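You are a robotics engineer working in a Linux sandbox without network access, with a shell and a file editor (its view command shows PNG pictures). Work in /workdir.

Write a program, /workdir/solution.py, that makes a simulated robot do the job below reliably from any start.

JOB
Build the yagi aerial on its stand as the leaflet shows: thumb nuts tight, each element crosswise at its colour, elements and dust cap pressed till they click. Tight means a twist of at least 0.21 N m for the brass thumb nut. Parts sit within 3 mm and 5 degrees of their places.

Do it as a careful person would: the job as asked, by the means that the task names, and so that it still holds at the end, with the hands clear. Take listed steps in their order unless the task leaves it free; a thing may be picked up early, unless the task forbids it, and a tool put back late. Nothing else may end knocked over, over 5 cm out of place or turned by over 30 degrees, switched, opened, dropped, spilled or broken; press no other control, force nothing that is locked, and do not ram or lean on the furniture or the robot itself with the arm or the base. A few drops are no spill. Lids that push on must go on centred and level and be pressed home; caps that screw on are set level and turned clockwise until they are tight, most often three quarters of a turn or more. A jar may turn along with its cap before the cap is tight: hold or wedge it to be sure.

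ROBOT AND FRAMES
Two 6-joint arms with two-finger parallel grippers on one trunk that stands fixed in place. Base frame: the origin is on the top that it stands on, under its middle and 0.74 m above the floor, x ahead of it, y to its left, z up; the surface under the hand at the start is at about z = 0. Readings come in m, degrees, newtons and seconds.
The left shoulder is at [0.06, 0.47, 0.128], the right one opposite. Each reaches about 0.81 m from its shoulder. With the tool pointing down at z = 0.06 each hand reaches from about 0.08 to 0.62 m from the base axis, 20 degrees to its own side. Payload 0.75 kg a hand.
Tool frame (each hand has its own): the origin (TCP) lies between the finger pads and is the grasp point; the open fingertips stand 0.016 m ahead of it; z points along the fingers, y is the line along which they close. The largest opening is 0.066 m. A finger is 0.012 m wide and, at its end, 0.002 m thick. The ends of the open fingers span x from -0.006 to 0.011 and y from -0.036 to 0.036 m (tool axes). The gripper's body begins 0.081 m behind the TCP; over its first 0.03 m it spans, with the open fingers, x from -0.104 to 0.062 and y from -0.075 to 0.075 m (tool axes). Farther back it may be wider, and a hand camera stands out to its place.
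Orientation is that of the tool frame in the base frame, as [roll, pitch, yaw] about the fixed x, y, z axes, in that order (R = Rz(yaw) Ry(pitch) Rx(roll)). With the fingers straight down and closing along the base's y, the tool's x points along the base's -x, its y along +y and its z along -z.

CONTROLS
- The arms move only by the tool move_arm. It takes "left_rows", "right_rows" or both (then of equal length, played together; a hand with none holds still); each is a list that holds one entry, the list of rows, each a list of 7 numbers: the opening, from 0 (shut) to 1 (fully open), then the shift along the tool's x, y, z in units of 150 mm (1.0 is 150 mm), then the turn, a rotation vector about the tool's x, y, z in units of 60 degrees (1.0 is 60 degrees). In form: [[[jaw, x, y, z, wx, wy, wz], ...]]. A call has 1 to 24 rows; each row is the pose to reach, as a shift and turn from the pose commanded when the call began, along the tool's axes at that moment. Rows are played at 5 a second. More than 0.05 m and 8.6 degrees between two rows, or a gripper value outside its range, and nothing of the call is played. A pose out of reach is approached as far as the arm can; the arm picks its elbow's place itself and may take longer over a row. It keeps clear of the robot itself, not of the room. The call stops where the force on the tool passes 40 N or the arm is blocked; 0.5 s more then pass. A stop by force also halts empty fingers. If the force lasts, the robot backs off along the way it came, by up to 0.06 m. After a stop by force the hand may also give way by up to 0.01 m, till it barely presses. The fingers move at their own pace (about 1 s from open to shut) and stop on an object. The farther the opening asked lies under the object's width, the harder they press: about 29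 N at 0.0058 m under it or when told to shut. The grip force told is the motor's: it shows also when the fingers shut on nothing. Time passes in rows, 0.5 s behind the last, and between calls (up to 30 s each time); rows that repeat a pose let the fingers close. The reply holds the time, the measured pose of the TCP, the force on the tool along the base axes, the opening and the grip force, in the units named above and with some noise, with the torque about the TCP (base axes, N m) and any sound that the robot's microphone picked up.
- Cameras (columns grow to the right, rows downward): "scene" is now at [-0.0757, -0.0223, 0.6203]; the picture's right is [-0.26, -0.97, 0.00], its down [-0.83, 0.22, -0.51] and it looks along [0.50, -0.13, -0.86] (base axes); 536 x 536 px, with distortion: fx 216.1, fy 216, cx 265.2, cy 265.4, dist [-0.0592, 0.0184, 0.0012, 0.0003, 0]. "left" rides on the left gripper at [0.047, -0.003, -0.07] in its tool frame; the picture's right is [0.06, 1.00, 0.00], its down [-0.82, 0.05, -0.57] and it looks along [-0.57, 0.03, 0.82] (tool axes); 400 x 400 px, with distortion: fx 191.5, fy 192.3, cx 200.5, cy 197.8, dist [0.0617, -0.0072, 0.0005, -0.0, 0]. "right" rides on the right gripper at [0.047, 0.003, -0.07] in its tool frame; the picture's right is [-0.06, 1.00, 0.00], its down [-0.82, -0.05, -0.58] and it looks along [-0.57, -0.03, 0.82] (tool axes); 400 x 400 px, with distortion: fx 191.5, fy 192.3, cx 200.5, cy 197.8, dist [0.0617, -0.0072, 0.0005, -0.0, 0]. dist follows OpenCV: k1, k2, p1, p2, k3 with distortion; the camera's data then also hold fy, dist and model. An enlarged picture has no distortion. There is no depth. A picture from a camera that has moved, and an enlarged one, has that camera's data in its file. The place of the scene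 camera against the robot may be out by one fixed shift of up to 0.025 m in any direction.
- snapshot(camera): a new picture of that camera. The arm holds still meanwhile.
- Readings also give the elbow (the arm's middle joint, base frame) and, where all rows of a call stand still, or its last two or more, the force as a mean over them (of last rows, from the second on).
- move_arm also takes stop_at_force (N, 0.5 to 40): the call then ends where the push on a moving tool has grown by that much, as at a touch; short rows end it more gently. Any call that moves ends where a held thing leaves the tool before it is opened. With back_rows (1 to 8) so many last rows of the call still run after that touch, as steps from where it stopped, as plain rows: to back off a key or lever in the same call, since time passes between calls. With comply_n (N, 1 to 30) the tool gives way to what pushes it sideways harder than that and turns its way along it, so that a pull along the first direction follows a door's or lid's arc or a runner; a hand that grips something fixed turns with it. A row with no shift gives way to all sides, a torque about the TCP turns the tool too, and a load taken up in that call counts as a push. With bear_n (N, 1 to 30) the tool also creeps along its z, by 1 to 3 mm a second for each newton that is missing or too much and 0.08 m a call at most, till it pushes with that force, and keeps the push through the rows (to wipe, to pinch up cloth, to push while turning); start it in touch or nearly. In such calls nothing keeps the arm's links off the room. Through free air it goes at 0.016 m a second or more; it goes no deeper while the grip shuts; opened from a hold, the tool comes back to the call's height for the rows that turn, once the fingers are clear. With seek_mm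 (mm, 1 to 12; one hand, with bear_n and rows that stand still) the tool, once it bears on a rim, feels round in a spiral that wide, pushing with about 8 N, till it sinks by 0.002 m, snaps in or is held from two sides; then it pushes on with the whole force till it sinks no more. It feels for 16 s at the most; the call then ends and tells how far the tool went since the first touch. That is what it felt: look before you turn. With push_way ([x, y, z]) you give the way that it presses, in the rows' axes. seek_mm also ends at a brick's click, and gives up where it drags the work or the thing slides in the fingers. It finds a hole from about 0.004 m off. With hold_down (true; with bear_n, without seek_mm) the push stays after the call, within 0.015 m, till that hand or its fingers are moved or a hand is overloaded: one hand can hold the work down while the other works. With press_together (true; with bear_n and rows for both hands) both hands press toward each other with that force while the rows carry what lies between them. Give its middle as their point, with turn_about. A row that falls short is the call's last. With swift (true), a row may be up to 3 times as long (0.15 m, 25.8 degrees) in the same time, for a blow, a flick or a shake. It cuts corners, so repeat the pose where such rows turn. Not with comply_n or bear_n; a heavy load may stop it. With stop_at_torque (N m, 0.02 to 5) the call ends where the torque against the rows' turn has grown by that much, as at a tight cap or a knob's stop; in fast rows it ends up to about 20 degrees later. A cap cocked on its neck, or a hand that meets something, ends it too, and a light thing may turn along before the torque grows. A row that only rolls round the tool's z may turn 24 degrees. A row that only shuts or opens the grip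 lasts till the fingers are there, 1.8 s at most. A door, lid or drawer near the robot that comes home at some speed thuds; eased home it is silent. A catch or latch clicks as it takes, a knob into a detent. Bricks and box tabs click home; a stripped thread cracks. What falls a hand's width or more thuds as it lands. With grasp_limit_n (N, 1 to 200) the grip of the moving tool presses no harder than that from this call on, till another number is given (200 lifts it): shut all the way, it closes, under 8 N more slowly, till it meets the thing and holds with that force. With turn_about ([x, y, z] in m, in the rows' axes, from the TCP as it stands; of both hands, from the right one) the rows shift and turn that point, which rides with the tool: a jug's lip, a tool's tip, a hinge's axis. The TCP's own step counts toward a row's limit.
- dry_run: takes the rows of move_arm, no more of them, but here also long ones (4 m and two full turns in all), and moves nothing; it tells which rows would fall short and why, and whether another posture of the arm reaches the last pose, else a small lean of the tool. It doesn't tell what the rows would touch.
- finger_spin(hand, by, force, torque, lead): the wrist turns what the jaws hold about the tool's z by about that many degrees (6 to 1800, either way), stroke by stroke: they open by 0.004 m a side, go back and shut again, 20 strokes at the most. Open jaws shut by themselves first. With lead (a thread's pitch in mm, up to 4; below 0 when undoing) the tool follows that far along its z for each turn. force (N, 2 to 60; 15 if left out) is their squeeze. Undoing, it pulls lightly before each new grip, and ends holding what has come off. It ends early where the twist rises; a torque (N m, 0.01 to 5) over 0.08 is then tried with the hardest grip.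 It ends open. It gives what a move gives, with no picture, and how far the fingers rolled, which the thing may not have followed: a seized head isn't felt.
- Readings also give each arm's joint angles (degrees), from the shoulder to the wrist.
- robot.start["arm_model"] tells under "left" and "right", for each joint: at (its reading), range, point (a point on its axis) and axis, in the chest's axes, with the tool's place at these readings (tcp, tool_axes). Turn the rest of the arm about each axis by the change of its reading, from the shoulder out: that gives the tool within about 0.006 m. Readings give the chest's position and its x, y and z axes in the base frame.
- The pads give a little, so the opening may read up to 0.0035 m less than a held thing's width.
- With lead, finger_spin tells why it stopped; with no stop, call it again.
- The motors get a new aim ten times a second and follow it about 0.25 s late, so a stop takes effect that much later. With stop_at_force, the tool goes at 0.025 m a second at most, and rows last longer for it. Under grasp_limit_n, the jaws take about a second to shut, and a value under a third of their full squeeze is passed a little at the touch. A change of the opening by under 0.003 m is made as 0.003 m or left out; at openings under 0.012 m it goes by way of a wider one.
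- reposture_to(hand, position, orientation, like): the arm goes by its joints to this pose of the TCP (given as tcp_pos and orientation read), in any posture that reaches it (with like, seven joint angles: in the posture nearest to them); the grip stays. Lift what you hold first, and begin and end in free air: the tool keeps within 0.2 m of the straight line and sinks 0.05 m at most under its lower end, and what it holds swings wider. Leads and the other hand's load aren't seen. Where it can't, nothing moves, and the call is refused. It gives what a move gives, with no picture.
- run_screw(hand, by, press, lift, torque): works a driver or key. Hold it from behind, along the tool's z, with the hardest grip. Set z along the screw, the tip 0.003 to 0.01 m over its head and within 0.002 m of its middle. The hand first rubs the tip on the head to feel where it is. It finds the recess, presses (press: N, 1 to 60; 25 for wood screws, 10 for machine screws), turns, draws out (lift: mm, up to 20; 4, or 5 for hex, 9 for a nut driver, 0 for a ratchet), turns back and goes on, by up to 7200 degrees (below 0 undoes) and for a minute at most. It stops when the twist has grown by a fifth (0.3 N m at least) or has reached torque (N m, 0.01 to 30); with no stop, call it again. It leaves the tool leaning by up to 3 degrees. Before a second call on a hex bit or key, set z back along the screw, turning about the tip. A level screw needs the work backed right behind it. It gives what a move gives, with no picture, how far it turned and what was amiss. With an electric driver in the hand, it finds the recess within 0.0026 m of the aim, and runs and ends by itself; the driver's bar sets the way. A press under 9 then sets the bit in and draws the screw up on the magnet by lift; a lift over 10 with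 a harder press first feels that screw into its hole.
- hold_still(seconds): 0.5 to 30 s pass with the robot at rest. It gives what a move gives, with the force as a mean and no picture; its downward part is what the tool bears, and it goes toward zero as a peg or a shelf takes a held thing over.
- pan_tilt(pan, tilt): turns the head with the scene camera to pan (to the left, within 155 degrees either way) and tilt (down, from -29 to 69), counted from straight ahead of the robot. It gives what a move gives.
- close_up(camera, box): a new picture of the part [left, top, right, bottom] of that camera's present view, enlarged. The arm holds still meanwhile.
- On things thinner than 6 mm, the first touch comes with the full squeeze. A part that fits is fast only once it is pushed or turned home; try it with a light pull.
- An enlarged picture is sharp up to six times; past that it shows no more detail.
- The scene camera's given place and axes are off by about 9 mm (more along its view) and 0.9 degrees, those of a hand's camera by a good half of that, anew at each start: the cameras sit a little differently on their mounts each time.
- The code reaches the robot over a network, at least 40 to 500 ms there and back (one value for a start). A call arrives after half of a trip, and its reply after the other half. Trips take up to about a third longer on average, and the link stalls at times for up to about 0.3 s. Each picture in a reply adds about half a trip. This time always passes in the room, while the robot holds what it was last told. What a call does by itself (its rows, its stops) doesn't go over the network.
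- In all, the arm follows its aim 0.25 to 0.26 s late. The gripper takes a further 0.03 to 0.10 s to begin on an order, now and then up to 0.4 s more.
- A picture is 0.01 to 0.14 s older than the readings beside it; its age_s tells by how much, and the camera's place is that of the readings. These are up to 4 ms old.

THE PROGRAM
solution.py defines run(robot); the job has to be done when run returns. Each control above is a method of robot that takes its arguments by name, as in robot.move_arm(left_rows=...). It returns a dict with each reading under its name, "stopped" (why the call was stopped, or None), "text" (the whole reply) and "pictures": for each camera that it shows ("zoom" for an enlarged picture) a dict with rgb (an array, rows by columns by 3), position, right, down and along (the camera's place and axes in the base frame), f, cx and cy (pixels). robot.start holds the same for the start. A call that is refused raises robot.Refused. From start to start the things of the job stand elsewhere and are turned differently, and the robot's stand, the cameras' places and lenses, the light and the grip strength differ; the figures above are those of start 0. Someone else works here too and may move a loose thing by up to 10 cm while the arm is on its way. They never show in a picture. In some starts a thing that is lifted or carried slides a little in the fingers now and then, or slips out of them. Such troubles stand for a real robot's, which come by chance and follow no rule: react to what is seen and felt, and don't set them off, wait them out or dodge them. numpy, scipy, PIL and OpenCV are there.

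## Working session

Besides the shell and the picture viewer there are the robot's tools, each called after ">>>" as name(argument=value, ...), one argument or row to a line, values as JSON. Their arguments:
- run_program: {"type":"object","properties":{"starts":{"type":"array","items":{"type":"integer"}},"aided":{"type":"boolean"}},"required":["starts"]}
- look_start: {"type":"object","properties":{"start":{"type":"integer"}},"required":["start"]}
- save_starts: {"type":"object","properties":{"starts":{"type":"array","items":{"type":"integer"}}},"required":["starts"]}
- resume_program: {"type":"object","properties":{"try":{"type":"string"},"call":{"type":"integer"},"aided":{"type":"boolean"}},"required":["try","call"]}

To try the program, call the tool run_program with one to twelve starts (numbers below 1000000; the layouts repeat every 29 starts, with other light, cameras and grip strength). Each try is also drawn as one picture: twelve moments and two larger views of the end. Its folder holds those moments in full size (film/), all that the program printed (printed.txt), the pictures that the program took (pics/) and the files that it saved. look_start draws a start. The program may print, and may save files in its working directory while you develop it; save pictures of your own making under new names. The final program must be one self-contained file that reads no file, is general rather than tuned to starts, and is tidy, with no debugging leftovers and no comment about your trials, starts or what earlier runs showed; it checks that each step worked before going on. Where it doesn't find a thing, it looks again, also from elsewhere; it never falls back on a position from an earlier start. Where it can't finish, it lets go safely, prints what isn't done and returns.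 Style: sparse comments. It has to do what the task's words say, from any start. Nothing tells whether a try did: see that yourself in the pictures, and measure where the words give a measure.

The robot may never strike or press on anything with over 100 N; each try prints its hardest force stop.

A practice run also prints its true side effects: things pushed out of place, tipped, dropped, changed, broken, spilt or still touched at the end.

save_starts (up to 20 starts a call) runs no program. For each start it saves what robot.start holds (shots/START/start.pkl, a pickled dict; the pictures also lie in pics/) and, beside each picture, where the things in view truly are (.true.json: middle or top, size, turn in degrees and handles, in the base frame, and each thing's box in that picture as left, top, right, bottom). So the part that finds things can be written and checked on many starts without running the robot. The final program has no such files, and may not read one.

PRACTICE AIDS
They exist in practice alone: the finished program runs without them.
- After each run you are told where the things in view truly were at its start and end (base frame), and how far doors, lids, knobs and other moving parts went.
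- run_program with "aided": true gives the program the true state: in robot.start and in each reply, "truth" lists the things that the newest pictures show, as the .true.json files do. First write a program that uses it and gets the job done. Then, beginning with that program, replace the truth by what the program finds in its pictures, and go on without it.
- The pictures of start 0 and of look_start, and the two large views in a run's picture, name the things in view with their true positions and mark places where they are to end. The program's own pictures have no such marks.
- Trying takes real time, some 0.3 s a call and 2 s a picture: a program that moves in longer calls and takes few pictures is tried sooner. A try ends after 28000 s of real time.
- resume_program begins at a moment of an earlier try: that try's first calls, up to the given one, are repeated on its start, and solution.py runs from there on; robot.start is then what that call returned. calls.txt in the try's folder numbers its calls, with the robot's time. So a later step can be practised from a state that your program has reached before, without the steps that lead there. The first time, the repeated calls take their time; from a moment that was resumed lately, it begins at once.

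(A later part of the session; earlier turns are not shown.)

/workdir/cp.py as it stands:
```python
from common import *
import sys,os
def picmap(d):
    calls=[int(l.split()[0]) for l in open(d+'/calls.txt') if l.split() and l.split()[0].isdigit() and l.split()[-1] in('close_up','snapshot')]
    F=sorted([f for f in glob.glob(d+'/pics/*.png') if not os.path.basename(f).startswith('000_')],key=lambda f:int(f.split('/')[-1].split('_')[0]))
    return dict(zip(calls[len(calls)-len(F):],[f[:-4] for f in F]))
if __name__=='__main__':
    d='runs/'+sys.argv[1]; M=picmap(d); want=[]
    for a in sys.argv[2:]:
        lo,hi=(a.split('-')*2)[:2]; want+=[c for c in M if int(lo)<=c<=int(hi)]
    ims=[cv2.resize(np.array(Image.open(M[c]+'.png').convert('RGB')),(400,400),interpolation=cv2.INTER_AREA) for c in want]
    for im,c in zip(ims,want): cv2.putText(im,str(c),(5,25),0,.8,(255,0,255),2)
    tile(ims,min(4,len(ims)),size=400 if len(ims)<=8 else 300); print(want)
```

View /workdir/runs/049_start1/film.png

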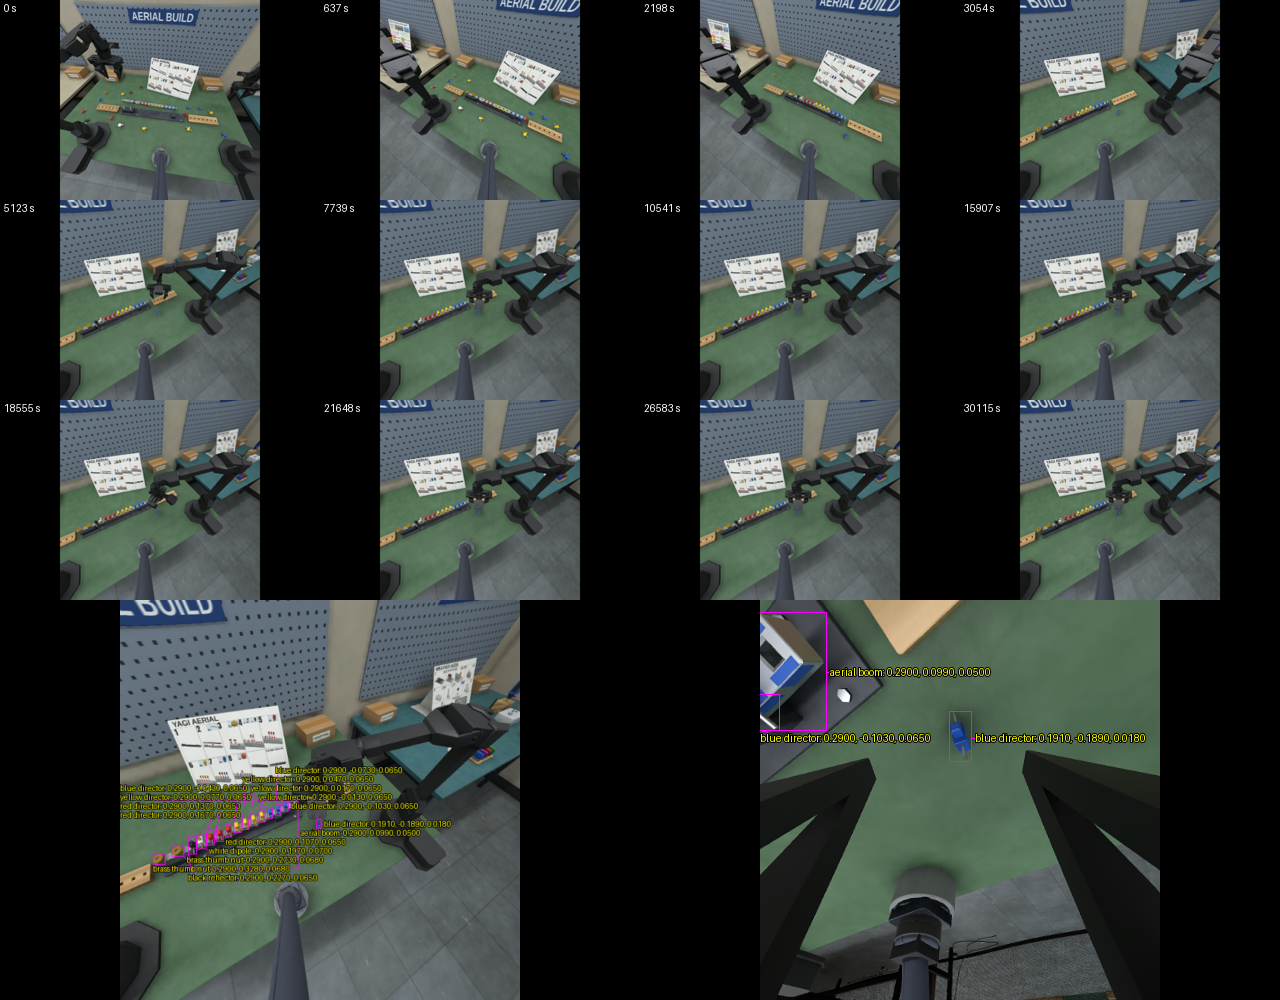

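```bash
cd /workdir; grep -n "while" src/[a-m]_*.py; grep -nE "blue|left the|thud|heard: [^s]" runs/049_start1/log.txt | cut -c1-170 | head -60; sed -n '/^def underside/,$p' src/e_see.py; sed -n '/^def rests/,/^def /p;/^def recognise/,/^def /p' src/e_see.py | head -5
```

```text
src/a_kin.py:162:        while True:
src/f_cell.py:138:                    while short[-1] < len(path) - 1:
src/f_cell.py:312:            while options and good < 10:
src/g_hands.py:187:            while self.loose(kind):
src/h_job.py:37:        while len(checked) < 25 and self.failures < 4:
src/h_job.py:270:        while len(twists) < 12 and borne < TWIST + 0.01:
27:[93] site blue [ 398.4  -201.46    6.32] easy True
57:[152] site blue [ 398.4  -201.46    6.32] easy True
356:[815] STEP 16 press in element 10 (blue)
357:[827] fetch blue [ 398.01 -201.33    6.35] cost 0.621
358:[830] pick blue right score 0.772 shift [-0.15  0.44 -0.56 -0.23  0.42  1.13] low -0.528
359:[832] pick blue right score 0.759 shift [-0.58 -0.15 -0.36 -1.77  0.2   0.03] low -0.816
362:[843]    hold blue 0.756 [-0.69 -0.06 -0.58 -0.17 -0.56  0.03] loose 0.778 [-0.79 -0.6  -2.35]
363:[846]    hold blue 0.807 [ 0.28  0.05 -0.57 -0.05  0.02 -0.06] loose 0.807 [ 0.3  -0.59  0.03]
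365:[848]    hold blue 0.804 [ 0.05 -0.02 -0.07  0.02  0.07 -0.01] loose 0.804 [ 0.05 -0.07  0.11]
369:[853]    hold blue 0.789 [-0.35 -0.16  0.33  0.24 -1.18 -0.52] loose 0.791 [-0.4   0.36 -1.77]
372:[859] perch blue right 0.665 1.0 [-0.18 -2.57  1.62 -1.8  -0.11  0.23]
376:[866] STEP 17 press in element 11 (blue)
377:[866] fetch blue [ 398.58 -296.67    6.12] cost 99
378:[866] restage blue right width 0.018 open 0.032 cost 0.0 from [ 398.58 -296.67    6.12] to [380.  -69.5   6. ] 0 0
379:[868] pick blue right score 0.769 shift [-0.77  0.04 -0.29 -0.7   1.68  0.38] low -0.081
380:[870] pick blue right score 0.799 shift [-0.17 -0.12 -0.01 -0.37  1.02 -0.08] low -0.007
383:[875]    hold blue 0.835 [ 0.09 -0.53  0.44  0.05  0.37  0.3 ] loose 0.845 [ 0.08  0.35 -2.  ]
384:[877]    hold blue 0.833 [ 0.12  0.02 -0.21 -0.04  0.09  0.18] loose 0.845 [ 0.16 -0.26  0.26]
385:[881] fetch blue [380. -80.   6.] cost 0.666
386:[884] pick blue right score 0.776 shift [-0.76  0.58 -0.28 -1.76  0.1   0.22] low -0.289
387:[886] pick blue right score 0.759 shift [-0.03 -0.13 -0.09 -1.79  0.1  -0.01] low -0.412
390:[891]    hold blue 0.756 [-0.78  0.7  -0.47 -0.03 -0.6  -0.03] loose 0.781 [-0.84 -0.52 -2.13]
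391:[894]    hold blue 0.795 [ 3.3  -0.05  1.77  0.18  0.59 -0.55] loose 0.8 [3.3  1.87 1.28]
393:[896]    hold blue 0.768 [ 0.09  0.03 -0.2  -0.22  0.38 -0.01] loose 0.77 [ 0.09 -0.16  0.7 ]
397:[900]    hold blue 0.791 [-0.92 -0.05  0.8   0.26 -2.35  0.37] loose 0.791 [-0.97  0.84 -2.83]
400:[906] perch blue right 0.666 1.0 [-0.06 -2.52  1.9  -1.52  0.33 -0.69]
404:[914] STEP 18 press in element 12 (blue)
405:[916] fetch blue [ 193.25 -438.28    6.3 ] cost 99
406:[934] restage blue right width 0.033 open 0.047 cost 1.3 from [ 193.25 -438.28    6.3 ] to [ 180.  -170.5    6. ] 0 0
407:[936] pick blue right score 0.644 shift [-0.37 -0.36 -0.29 -2.57  1.54  0.88] low 0.123
408:[938] pick blue right score 0.528 shift [-0.48 -0.08 -1.38 -3.13  1.91  0.35] low -0.758
411:[946]    hold blue 0.675 [-0.43  1.55 -0.24  0.19  0.05 -0.07] loose 0.679 [-0.48 -0.13  0.17]
412:   SAY 948 stopped in row 6 (right hand): the held thing left the tool; the commanded pose is now the measured one
413:[948] TROUBLE stopped in row 6 (right hand): the held thing left the tool; the commanded pose is now the measured one
414:[954] fetch blue [390.55 617.6    6.28] cost 99
415:[954] restage blue left width 0.018 open 0.032 cost 0.5 from [390.55 617.6    6.28] to [ 180.  -170.5    6. ] 0 0
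416:[956] pick blue left score 0.718 shift [-0.43 -0.57 -1.66  0.73 -2.91 -0.18] low -1.575
417:[958] pick blue left score 0.697 shift [ 0.03  0.14 -0.3   1.05 -4.18  0.05] low -1.496
420:[965]    hold blue 0.631 [ 0.02  0.7  -0.12 -0.39 -0.08  0.41] loose 0.688 [-0.6   0.59 -7.2 ]
421:[968]    hold blue 0.574 [ 0.01 -0.03  0.    1.26  0.02 -1.54] loose 0.64 [ 0.06 -0.33  2.08]
422:[972] fetch blue [ 180. -160.    6.] cost 1.146
423:[976] pick blue right score 0.283 shift [ 8.36 -7.65  3.72 -3.48 -4.47 -1.28] low 1.779
424:[977] TROUBLE the blue part is not where it was
425:[985] restage blue right width 0.008 open 0.022 cost 0.0 from [ 187.51 -169.92   12.44] to [ 205.  -130.5    6. ] 1 0
426:[987] pick blue right score 0.538 shift [-0.69  1.62 -1.65  0.88  0.25  0.5 ] low 0.235
427:[989] pick blue right score 0.528 shift [ 0.24 -0.    0.06  0.47  0.16  0.47] low 0.194
429:[998] TROUBLE the fingers do not get round the blue part
430:[1006] restage blue right width 0.008 open 0.022 cost 0.0 from [ 187.81 -167.65   10.54] to [205.  -90.5   6. ] 1 0
431:[1008] pick blue right score 0.786 shift [-0.63 -0.17  0.15  0.45  0.24 -0.63] low 0.131
432:[1010] pick blue right score 0.774 shift [-0.14 -0.21  0.21  0.35  0.    0.02] low 0.387
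435:[1020]    hold blue 0.834 [ 0.54  0.17  0.09 -0.05 -0.13 -0.48] loose 0.835 [ 0.54  0.09 -0.11]
436:[1023]    hold blue 0.815 [ 1.99  0.05  1.51  0.06 -0.02 -0.06] loose 0.814 [ 2.    1.48 -0.25]
437:[1029] fetch blue [205.4  -78.93   6.97] cost 3.218
438:[1029] restage blue right width 0.018 open 0.032 cost 0.0 from [205.4  -78.93   6.97] to [ 405.  -170.5    6. ] 0 0
439:[1031] pick blue right score 0.71 shift [-0.29 -0.35 -1.36  1.33  4.86 -0.45] low -0.392
440:[1033] pick blue right score 0.742 shift [ 0.07  0.06  0.18  0.58 -1.37  0.04] low -0.278
443:[1046]    hold blue 0.845 [-0.1  -0.61 -1.02  0.06 -0.19  0.03] loose 0.849 [-0.18 -0.99 -0.6 ]
444:[1048]    hold blue 0.646 [ 0.18 -0.05  4.47  0.02 -0.02 -0.3 ] loose 0.857 [0.03 5.64 5.45]
445:[1052] fetch blue [ 405. -160.    6.] cost 1.898
446:[1055] pick blue right score 0.722 shift [-1.76 -0.52  0.28  0.71 -0.49 -0.15] low 0.206
def underside(kind, turns):
    return ry(-rests(kind)[turns]) @ -EZ


def tumbled(kind, T):
    """By how many quarter turns a part lies wrong."""
    return min(range(len(rests(kind))), key=lambda turns: T[2, :3] @ underside(kind, turns))


def lowest(shape, T):
    return (shape.points @ T[2, :3]).min() + T[2, 3]


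def resting(kind, p, yaw, turns=0):
    """A part lying on the level of p, the middle of its body over p."""
    T = frame(p, rz(yaw) @ ry(rests(kind)[turns])) @ frame(-SHAPES[kind].solids[0].corners.mean(0))
    return shifted(T, EZ * (p[2] - lowest(SHAPES[kind], T)))


class Plan:
    """Masks of several views, laid on one level and seen from above."""

    def __init__(self, views, names, level, centre, size, step, hidden=()):
        self.centre, self.step, self.half, self.level = np.array(centre), step, round(size / step / 2), level
        n = (np.arange(2 * self.half + 1) - self.half) * step
        P = np.dstack([*np.meshgrid(centre[0] + n, centre[1] + n), np.full((len(n),) * 2, level)])
        self.layers = np.zeros(P.shape[:2] + (len(names),), np.float32)
        free = (P[..., 0] > BENCH[0]) & (P[..., 0] < BENCH[1] + 0.1) & (abs(P[..., 1]) < BENCH[2])
        for view in views:
            uv = view.project(P)
            fresh = free & view.inside(uv)
            masks = np.dstack([view.paint[name] for name in names]) * ~view.shadow(hidden, 2)[..., None]
            self.layers[fresh] = view.sample(uv, masks).reshape(self.layers.shape)[fresh]
            free &= ~fresh

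    def sweep(self, score, angles, count=1, apart=0.03):
        """The flat poses at which score(band) peaks; band gives a layer's mean over a rectangle (mm) of that pose."""
        found, size = [], self.layers.shape[:2]
        for angle in angles:
            turned = cv2.warpAffine(self.layers, cv2.getRotationMatrix2D((self.half, self.half), angle, 1), size).reshape(self.layers.shape)

            def band(layer, x0, x1, y0, y1):
                box = [max(1, round(v * MM / self.step)) | 1 for v in (x1 - x0, y1 - y0)]
                shift = [-round(v * MM / self.step / 2) for v in (y0 + y1, x0 + x1)]
                return np.roll(cv2.blur(np.ascontiguousarray(turned[..., layer]), box), shift, (0, 1))
            scores = score(band)
            for _ in range(count):
                _, value, _, at = cv2.minMaxLoc(scores)
                cv2.circle(scores, at, round(apart / self.step), -9, -1)
                R = rz(angle * RAD)
                found.append((value, frame([*(self.centre + R[:2, :2] @ (np.array(at) - self.half) * self.step), self.level], R)))
        kept = []
        for value, T in sorted(found, key=lambda f: -f[0]):
            if all(np.linalg.norm(T[:2, 3] - U[:2, 3]) > apart for _, U in kept):
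                kept.append((value, T))
        return kept[:count]

    def patches(self, layer, least):
        """The outlines of the layer's patches of at least this area."""
        mask = cv2.morphologyEx((self.layers[..., layer] > 0.5).astype(np.uint8), cv2.MORPH_OPEN, np.ones((3, 3)))
        outlines = cv2.findContours(mask, cv2.RETR_EXTERNAL, cv2.CHAIN_APPROX_NONE)[0]
        return [((c[:, 0] - self.half) * self.step + self.centre).astype(np.float32)
                for c in outlines if cv2.contourArea(c) * self.step ** 2 > least]


def fit_long(views, shape, guesses, prior, reach=14):
    """Fits a long part that may reach over several views."""
    middle = np.mean(shape.solids[0].corners, 0)
    view = min(views, key=lambda v: np.linalg.norm(v.project(apply(guesses[0], middle)) - v.w / 2))
    fit = best_fit(view, shape, guesses, reach, prior, reaches=(8, 5, 3))
    return fit_shape(views, shape, fit.T, prior, reaches=(5, 3))


def find_stand(views, hidden):
    plan = Plan(views, ['dark'], 0.008, (0.3, 0), 1.5, 0.003, hidden)
    value, T = plan.sweep(lambda band: band(0, -255, 255, -33, 33) - 0.4 * (band(0, -255, 255, 45, 60) + band(0, -255, 255, -60, -45)),
                          np.arange(0, 180, 1.5))[0]
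    if value < 0.4:
        return None
    eye = views[0].eye
    guesses = [frame(eye + (T[:3, 3] - eye) * (1 + rise / eye[2]), T[:3, :3] @ rz(turn)) @ frame(mm(-228, 0, -8))
               for turn in (0, math.pi) for rise in np.arange(-0.045, 0.046, 0.009)]
    fit = fit_long(views, SHAPES['stand'], guesses, doubt(0.03, (0.8, 0.8, 3)), 20)
    return fit.T if fit.score > 0.35 else None


def marks_match(views, T):
    """How well the coloured marks of a boom at T, and the bare metal beside them, show in the views."""
    spots = np.array([[x, y, 0] for x in np.r_[SOCKETS, 0.49] for y in (-0.0085, 0.0085)])
    hits = []
    for view in views:
        uv = view.project(apply(T, spots))
        for colour in ('red', 'yellow', 'blue'):
            wanted = np.repeat([kind == colour for kind in ORDER + [None]], 2)
            hits.append((view.sample(uv, view.paint[colour]) * np.where(wanted, 1, -1))[view.inside(uv)].sum())
    return sum(hits)


def find_boom(views, hidden):
    plan = Plan(views, ['red', 'yellow', 'blue'], 0.02, (0.3, 0), 1.5, 0.003, hidden)

    def score(band):
        runs = [band(0, -80, 0, -12, 12), band(1, 10, 120, -12, 12), band(2, 130, 240, -12, 12)]
        return sum(runs) + 2 * np.minimum.reduce(runs)
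    value, T = plan.sweep(score, np.arange(0, 360, 2))[0]
    if value < 0.5:
        return None
    fits = [fit_long(views, SHAPES['boom'], [T @ frame(mm(x, 0, 0), rz(a * RAD)) @ frame(mm(-230, 0, 0)) for a in (-1.5, 0, 1.5)],
                     doubt((0.02, 0.02, 0.004), (1, 1, 3)), 10) for x in (-20, 0, 20)]
    return max(fits, key=lambda fit: fit.score + 0.02 * marks_match(views, fit.T)).T


def find_furniture(views, hidden):
    """The leaflet, the cartons and the wooden blocks, as (shape, pose)."""
    found = []
    plan = Plan(views, ['white'], 0.0, (0.3, 0), 1.5, 0.003, hidden)
    for outline in plan.patches(0, 0.012):
        hull = cv2.approxPolyDP(cv2.convexHull(outline), 0.008, True)[:, 0].astype(float)
        sides = [pair for pair in zip(hull, np.roll(hull, 1, 0)) if np.linalg.norm(pair[0] - pair[1]) > 0.2]
        a, b = sorted(min(sides or [hull[:2]], key=lambda pair: pair[0][0] + pair[1][0]), key=lambda p: p[1])
        shape, half = Shape(0), max(np.linalg.norm(b - a), 0.42) / 2 + 0.004
        shape.solids = [Solid([[x, y, z] for x, z in ((-0.004, 0), (0.2, 0), (0.08, 0.27), (0.11, 0.27)) for y in (-half, half)])]
        found.append((shape, frame([*(a + b) / 2, 0], rz(heading(b - a) - math.pi / 2))))
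    plan = Plan(views, ['wood'], 0.015, (0.3, 0), 1.36, 0.002, hidden)
    for outline in plan.patches(0, 0.004):
        centre, size, angle = cv2.minAreaRect(outline)
        T = frame([*centre, 0], rz((angle + (90 if size[0] < size[1] else 0)) * RAD))
        if outline[:, 0].max() > BENCH[1] + 0.08:
            shape = Shape(0)
            shape.solids = [block([outline[:, 0].min() + 0.005, outline[:, 1].min(), 0], [0.9, outline[:, 1].max(), 0.11])]
            found.append((shape, np.eye(4)))
        else:
            shapes = [box_shape(length, 0.06, 0.02) for length in (0.192, 0.224)]
            fit, shape = max(((fit_long(views, s, [T], doubt((0.01, 0.01, 0.003), (1, 1, 3))), s) for s in shapes), key=lambda f: f[0].score)
            found.append((shape, frame([*fit.T[:2, 3], 0], rz(heading(fit.T[:, 0])))))
    return found


def blobs(view, hidden):
    """Patches of the parts' colours that are about a part's size, as (colour, place)."""
    found, free = [], ~view.shadow(hidden, 2)
    for colour, least in (('white', 200), ('red', 70), ('yellow', 110), ('blue', 70), ('orange', 70)):
        mask = (view.paint[colour] * free).astype(np.uint8)
        thin = view.pixels(0.009 if colour == 'white' else 0.004, view.on_level((view.w / 2, view.h / 2), 0))
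        mask = cv2.morphologyEx(mask, cv2.MORPH_OPEN, np.ones((int(np.clip(thin, 2, 25)),) * 2))
        count, labels, stats, centres = cv2.connectedComponentsWithStats(mask)
        for k in range(1, count):
            p = view.on_level(centres[k], 0.01)
            unit_area = view.pixels(MM, p) ** 2 / max(unit(p - view.eye) @ view.pose[:3, 2], 0.3)
            area = stats[k, 4] / unit_area
            if view.ray(centres[k])[2] < -0.2 and BENCH[0] < p[0] < BENCH[1] and abs(p[1]) < BENCH[2] and least < area < 2600:
                spots = np.argwhere(labels == k)[:, ::-1].astype(np.float32)
                pieces = 2 if area > (1300 if colour == 'yellow' else 900) else 1
                split = cv2.kmeans(spots, pieces, None, (cv2.TERM_CRITERIA_MAX_ITER, 10, 0), 2, cv2.KMEANS_PP_CENTERS)[2]
                found += [(colour, view.on_level(uv, 0.01)) for uv in split]
    return found


def dark_spots(views, centre, size, hidden):
    """Places that look like a dark body between two bright rods."""
    plan = Plan(views, ['black', 'wire'], 0.008, centre, size, 0.0015, hidden)

    def score(band):
        body = band(0, -6, 6, -6, 6)
        rods = [np.minimum(band(1, -2, 2, a, a + 18) * 2.5, 1) for a in (13, -31)]
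        return body * (1.2 + 0.5 * (rods[0] + rods[1]) + 0.5 * np.minimum(*rods)) - band(0, -27, 27, -27, 27)
    return [T[:3, 3] for value, T in plan.sweep(score, np.arange(0, 180, 10), 4) if value > 0.8]


def painted(view, kind, T, covers=()):
    """The share of a part's body that shows its colour."""
    P = apply(T, SHAPES[kind].solids[0].corners)
    P = np.vstack([P.mean(0) + (P - P.mean(0)) * k for k in (0.5, 0.75)])
    for solid in covers:
        P = P[~solid.hides(view.eye, P, 0.001)]
    uv = view.project(P)
    uv = uv[view.inside(uv)]
    return float(view.sample(uv, view.paint[COLOUR.get(kind, kind)]).mean()) if len(uv) else 0.0


def rods_show(view, T, covers):
    """How much of the black element's rod stands out brightly, on its better side."""
    shares = []
    for side in (-1, 1):
        P = apply(T, [mm(0, side * y, 4.8) for y in np.arange(13, 31, 1.5)])
        uv = view.project(P)
        normal = unit(uv[-1] - uv[0])[::-1] * [1, -1] * max(view.pixels(0.003, P[0]), 2.5)
        middle = np.max([view.sample(uv + k * normal).min(1) for k in (-0.3, 0, 0.3)], 0)
        beside = np.maximum(*(view.sample(uv + k * normal).min(1) for k in (-1.2, 1.2)))
        hidden = np.any([solid.hides(view.eye, P) for solid in covers] + [~view.inside(uv)], 0)
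        shares.append(np.mean((middle > beside * 1.15 + 6) & ~hidden))
    return max(shares)


def recognise(view, colour, place, covers, floor, slack=0.005):
    """The kind and the pose of the part that shows as a patch at place; floor(p) is the height of the ground there."""
    uv, reach = view.project(place), view.pixels(slack, place)
    scale = view.pixels(MM, place)
    reaches = tuple(int(np.clip(k * scale, low, 14)) for k, low in ((3.5, 4), (2, 3), (1.2, 3)))

    def match(kind, turns):
        shape, paint = SHAPES[kind], view.paint[PAINT.get(kind, kind)]
        middle = frame(shape.solids[0].corners.mean(0))
        height = (resting(kind, np.zeros(3), 0, turns) @ middle)[2, 3]
        p = view.on_level(uv, floor(place) + height) - height * EZ
        if kind in COLOUR and turns != 1:
            guesses, prior = [resting(kind, p, 0, turns)], doubt((0.01, 0.01, 0.003), 2)
        else:
            guesses = [resting(kind, p, a, turns) @ frame(mm(0, 0, 0 if turns else 2)) for a in np.arange(24) * 15 * RAD]
            prior = doubt((0.01, 0.01, 0.004), (2, 2, 20) if turns else (9, 9, 20))
        fit = best_fit(view, shape, guesses, reach, prior, covers, 4, reaches, paint)
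        if fit.score < 0.62 and scale > 1.5 and kind in ORDER and not turns:
            guesses = [fit.T @ middle @ frame(R=rx(turn) @ rot(np.array([0, a, b]) * RAD)) @ inv(middle)
                       for turn in (0, math.pi) for a in (-22, 0, 22) for b in (-22, 0, 22)]
            fit = max(fit, best_fit(view, shape, guesses, reach, prior, covers, 4, reaches, paint), key=lambda f: f.score)
        fit.score *= 0.5 + 0.5 * min(1, painted(view, kind, fit.T, covers) / 0.7)
        if kind == 'black':
            fit.score *= min(1, 0.4 + rods_show(view, fit.T, covers))
        fit.shown = fit.count / max(1, len(shape.seen(apply(inv(fit.T), view.eye))[0]))
        return fit.score + (0, -0.05, 0.06)[turns] - (turns > 0 and fit.score < 0.6), kind, fit
    kinds = [kind for kind in STOCK if COLOUR.get(kind, kind) == colour]
    results = [match(kind, 0) for kind in kinds]
    score, best, _ = max(results, key=lambda r: r[0])
    if scale > 1.2:
        results += [match(kind, turns) for kind in kinds for turns in range(1, len(rests(kind))) if score < 0.7 or kind == best and kind in COLOUR]
    return max(results, key=lambda r: r[0])[1:]
def rests(kind):
    """The pitches at which a part can lie: first as it should, then a quarter turn further each."""
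    return np.array([0, 1, 2] if kind in COLOUR else [1] if kind == 'white' else [1, 2]) * math.pi / 2
```

```bash
cd /workdir && python3 - <<'E'
import glob,os
d='runs/049_start1'
calls=[int(l.split()[0]) for l in open(d+'/calls.txt') if l.split() and l.split()[0].isdigit() and l.split()[-1] in('close_up','snapshot')]
F=sorted([f for f in glob.glob(d+'/pics/*.png') if not os.path.basename(f).startswith('000_')],key=lambda f:int(f.split('/')[-1].split('_')[0]))
print(len(calls),len(F),F[:3],F[-3:], calls[-3:])
E
ls runs/049_start1 | head -40; sed -n '1,60p' src/e_see.py | head -30; sed -n '/^def blobs/,$p' src/e_see.py
```

```text
8084 8084 ['runs/049_start1/pics/009_scene.png', 'runs/049_start1/pics/010_zoom.png', 'runs/049_start1/pics/011_zoom.png'] ['runs/049_start1/pics/16883_zoom.png', 'runs/049_start1/pics/16885_zoom.png', 'runs/049_start1/pics/16887_zoom.png'] [16770, 16772, 16774]
calls.txt
ck_s0.pkl
ck_s1.pkl
ck_s10.pkl
ck_s11.pkl
ck_s12.pkl
ck_s13.pkl
ck_s14.pkl
ck_s15.pkl
ck_s16.pkl
ck_s17.pkl
ck_s18.pkl
ck_s2.pkl
ck_s3.pkl
ck_s4.pkl
ck_s5.pkl
ck_s6.pkl
ck_s7.pkl
ck_s8.pkl
ck_s9.pkl
film
film.png
log.txt
pics
printed.txt
snap_0141_above.png
solution.py


SHAPES = dict(black=element_shape(66), white=dipole_shape(), red=element_shape(54), yellow=element_shape(51),
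              blue=element_shape(48), nut=nut_shape(), cap=cap_shape(), boom=boom_shape(), stand=stand_shape())
COLOUR = dict(nut='yellow', cap='orange')
PAINT = dict(COLOUR, white='dipole')
STOCK = dict(black=1, white=1, red=3, yellow=4, blue=4, nut=2, cap=1)
BENCH = (0.0, 0.66, 0.75)


def rests(kind):
    """The pitches at which a part can lie: first as it should, then a quarter turn further each."""
    return np.array([0, 1, 2] if kind in COLOUR else [1] if kind == 'white' else [1, 2]) * math.pi / 2


def underside(kind, turns):
    return ry(-rests(kind)[turns]) @ -EZ


def tumbled(kind, T):
    """By how many quarter turns a part lies wrong."""
    return min(range(len(rests(kind))), key=lambda turns: T[2, :3] @ underside(kind, turns))


def lowest(shape, T):
    return (shape.points @ T[2, :3]).min() + T[2, 3]


def resting(kind, p, yaw, turns=0):
    """A part lying on the level of p, the middle of its body over p."""
def blobs(view, hidden):
    """Patches of the parts' colours that are about a part's size, as (colour, place)."""
    found, free = [], ~view.shadow(hidden, 2)
    for colour, least in (('white', 200), ('red', 70), ('yellow', 110), ('blue', 70), ('orange', 70)):
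        mask = (view.paint[colour] * free).astype(np.uint8)
        thin = view.pixels(0.009 if colour == 'white' else 0.004, view.on_level((view.w / 2, view.h / 2), 0))
        mask = cv2.morphologyEx(mask, cv2.MORPH_OPEN, np.ones((int(np.clip(thin, 2, 25)),) * 2))
        count, labels, stats, centres = cv2.connectedComponentsWithStats(mask)
        for k in range(1, count):
            p = view.on_level(centres[k], 0.01)
            unit_area = view.pixels(MM, p) ** 2 / max(unit(p - view.eye) @ view.pose[:3, 2], 0.3)
            area = stats[k, 4] / unit_area
            if view.ray(centres[k])[2] < -0.2 and BENCH[0] < p[0] < BENCH[1] and abs(p[1]) < BENCH[2] and least < area < 2600:
                spots = np.argwhere(labels == k)[:, ::-1].astype(np.float32)
                pieces = 2 if area > (1300 if colour == 'yellow' else 900) else 1
                split = cv2.kmeans(spots, pieces, None, (cv2.TERM_CRITERIA_MAX_ITER, 10, 0), 2, cv2.KMEANS_PP_CENTERS)[2]
                found += [(colour, view.on_level(uv, 0.01)) for uv in split]
    return found


def dark_spots(views, centre, size, hidden):
    """Places that look like a dark body between two bright rods."""
    plan = Plan(views, ['black', 'wire'], 0.008, centre, size, 0.0015, hidden)

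    def score(band):
        body = band(0, -6, 6, -6, 6)
        rods = [np.minimum(band(1, -2, 2, a, a + 18) * 2.5, 1) for a in (13, -31)]
        return body * (1.2 + 0.5 * (rods[0] + rods[1]) + 0.5 * np.minimum(*rods)) - band(0, -27, 27, -27, 27)
    return [T[:3, 3] for value, T in plan.sweep(score, np.arange(0, 180, 10), 4) if value > 0.8]


def painted(view, kind, T, covers=()):
    """The share of a part's body that shows its colour."""
    P = apply(T, SHAPES[kind].solids[0].corners)
    P = np.vstack([P.mean(0) + (P - P.mean(0)) * k for k in (0.5, 0.75)])
    for solid in covers:
        P = P[~solid.hides(view.eye, P, 0.001)]
    uv = view.project(P)
    uv = uv[view.inside(uv)]
    return float(view.sample(uv, view.paint[COLOUR.get(kind, kind)]).mean()) if len(uv) else 0.0


def rods_show(view, T, covers):
    """How much of the black element's rod stands out brightly, on its better side."""
    shares = []
    for side in (-1, 1):
        P = apply(T, [mm(0, side * y, 4.8) for y in np.arange(13, 31, 1.5)])
        uv = view.project(P)
        normal = unit(uv[-1] - uv[0])[::-1] * [1, -1] * max(view.pixels(0.003, P[0]), 2.5)
        middle = np.max([view.sample(uv + k * normal).min(1) for k in (-0.3, 0, 0.3)], 0)
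        beside = np.maximum(*(view.sample(uv + k * normal).min(1) for k in (-1.2, 1.2)))
        hidden = np.any([solid.hides(view.eye, P) for solid in covers] + [~view.inside(uv)], 0)
        shares.append(np.mean((middle > beside * 1.15 + 6) & ~hidden))
    return max(shares)


def recognise(view, colour, place, covers, floor, slack=0.005):
    """The kind and the pose of the part that shows as a patch at place; floor(p) is the height of the ground there."""
    uv, reach = view.project(place), view.pixels(slack, place)
    scale = view.pixels(MM, place)
    reaches = tuple(int(np.clip(k * scale, low, 14)) for k, low in ((3.5, 4), (2, 3), (1.2, 3)))

    def match(kind, turns):
        shape, paint = SHAPES[kind], view.paint[PAINT.get(kind, kind)]
        middle = frame(shape.solids[0].corners.mean(0))
        height = (resting(kind, np.zeros(3), 0, turns) @ middle)[2, 3]
        p = view.on_level(uv, floor(place) + height) - height * EZ
        if kind in COLOUR and turns != 1:
            guesses, prior = [resting(kind, p, 0, turns)], doubt((0.01, 0.01, 0.003), 2)
        else:
            guesses = [resting(kind, p, a, turns) @ frame(mm(0, 0, 0 if turns else 2)) for a in np.arange(24) * 15 * RAD]
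            prior = doubt((0.01, 0.01, 0.004), (2, 2, 20) if turns else (9, 9, 20))
        fit = best_fit(view, shape, guesses, reach, prior, covers, 4, reaches, paint)
        if fit.score < 0.62 and scale > 1.5 and kind in ORDER and not turns:
            guesses = [fit.T @ middle @ frame(R=rx(turn) @ rot(np.array([0, a, b]) * RAD)) @ inv(middle)
                       for turn in (0, math.pi) for a in (-22, 0, 22) for b in (-22, 0, 22)]
            fit = max(fit, best_fit(view, shape, guesses, reach, prior, covers, 4, reaches, paint), key=lambda f: f.score)
        fit.score *= 0.5 + 0.5 * min(1, painted(view, kind, fit.T, covers) / 0.7)
        if kind == 'black':
            fit.score *= min(1, 0.4 + rods_show(view, fit.T, covers))
        fit.shown = fit.count / max(1, len(shape.seen(apply(inv(fit.T), view.eye))[0]))
        return fit.score + (0, -0.05, 0.06)[turns] - (turns > 0 and fit.score < 0.6), kind, fit
    kinds = [kind for kind in STOCK if COLOUR.get(kind, kind) == colour]
    results = [match(kind, 0) for kind in kinds]
    score, best, _ = max(results, key=lambda r: r[0])
    if scale > 1.2:
        results += [match(kind, turns) for kind in kinds for turns in range(1, len(rests(kind))) if score < 0.7 or kind == best and kind in COLOUR]
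    return max(results, key=lambda r: r[0])[1:]
```

```bash
cd /workdir && python3 cp.py 049_start1 1077-1082 1556-1568 1310-1313
```

```text
[1077, 1079, 1081, 1557, 1559, 1561, 1563, 1568, 1311, 1313]
```

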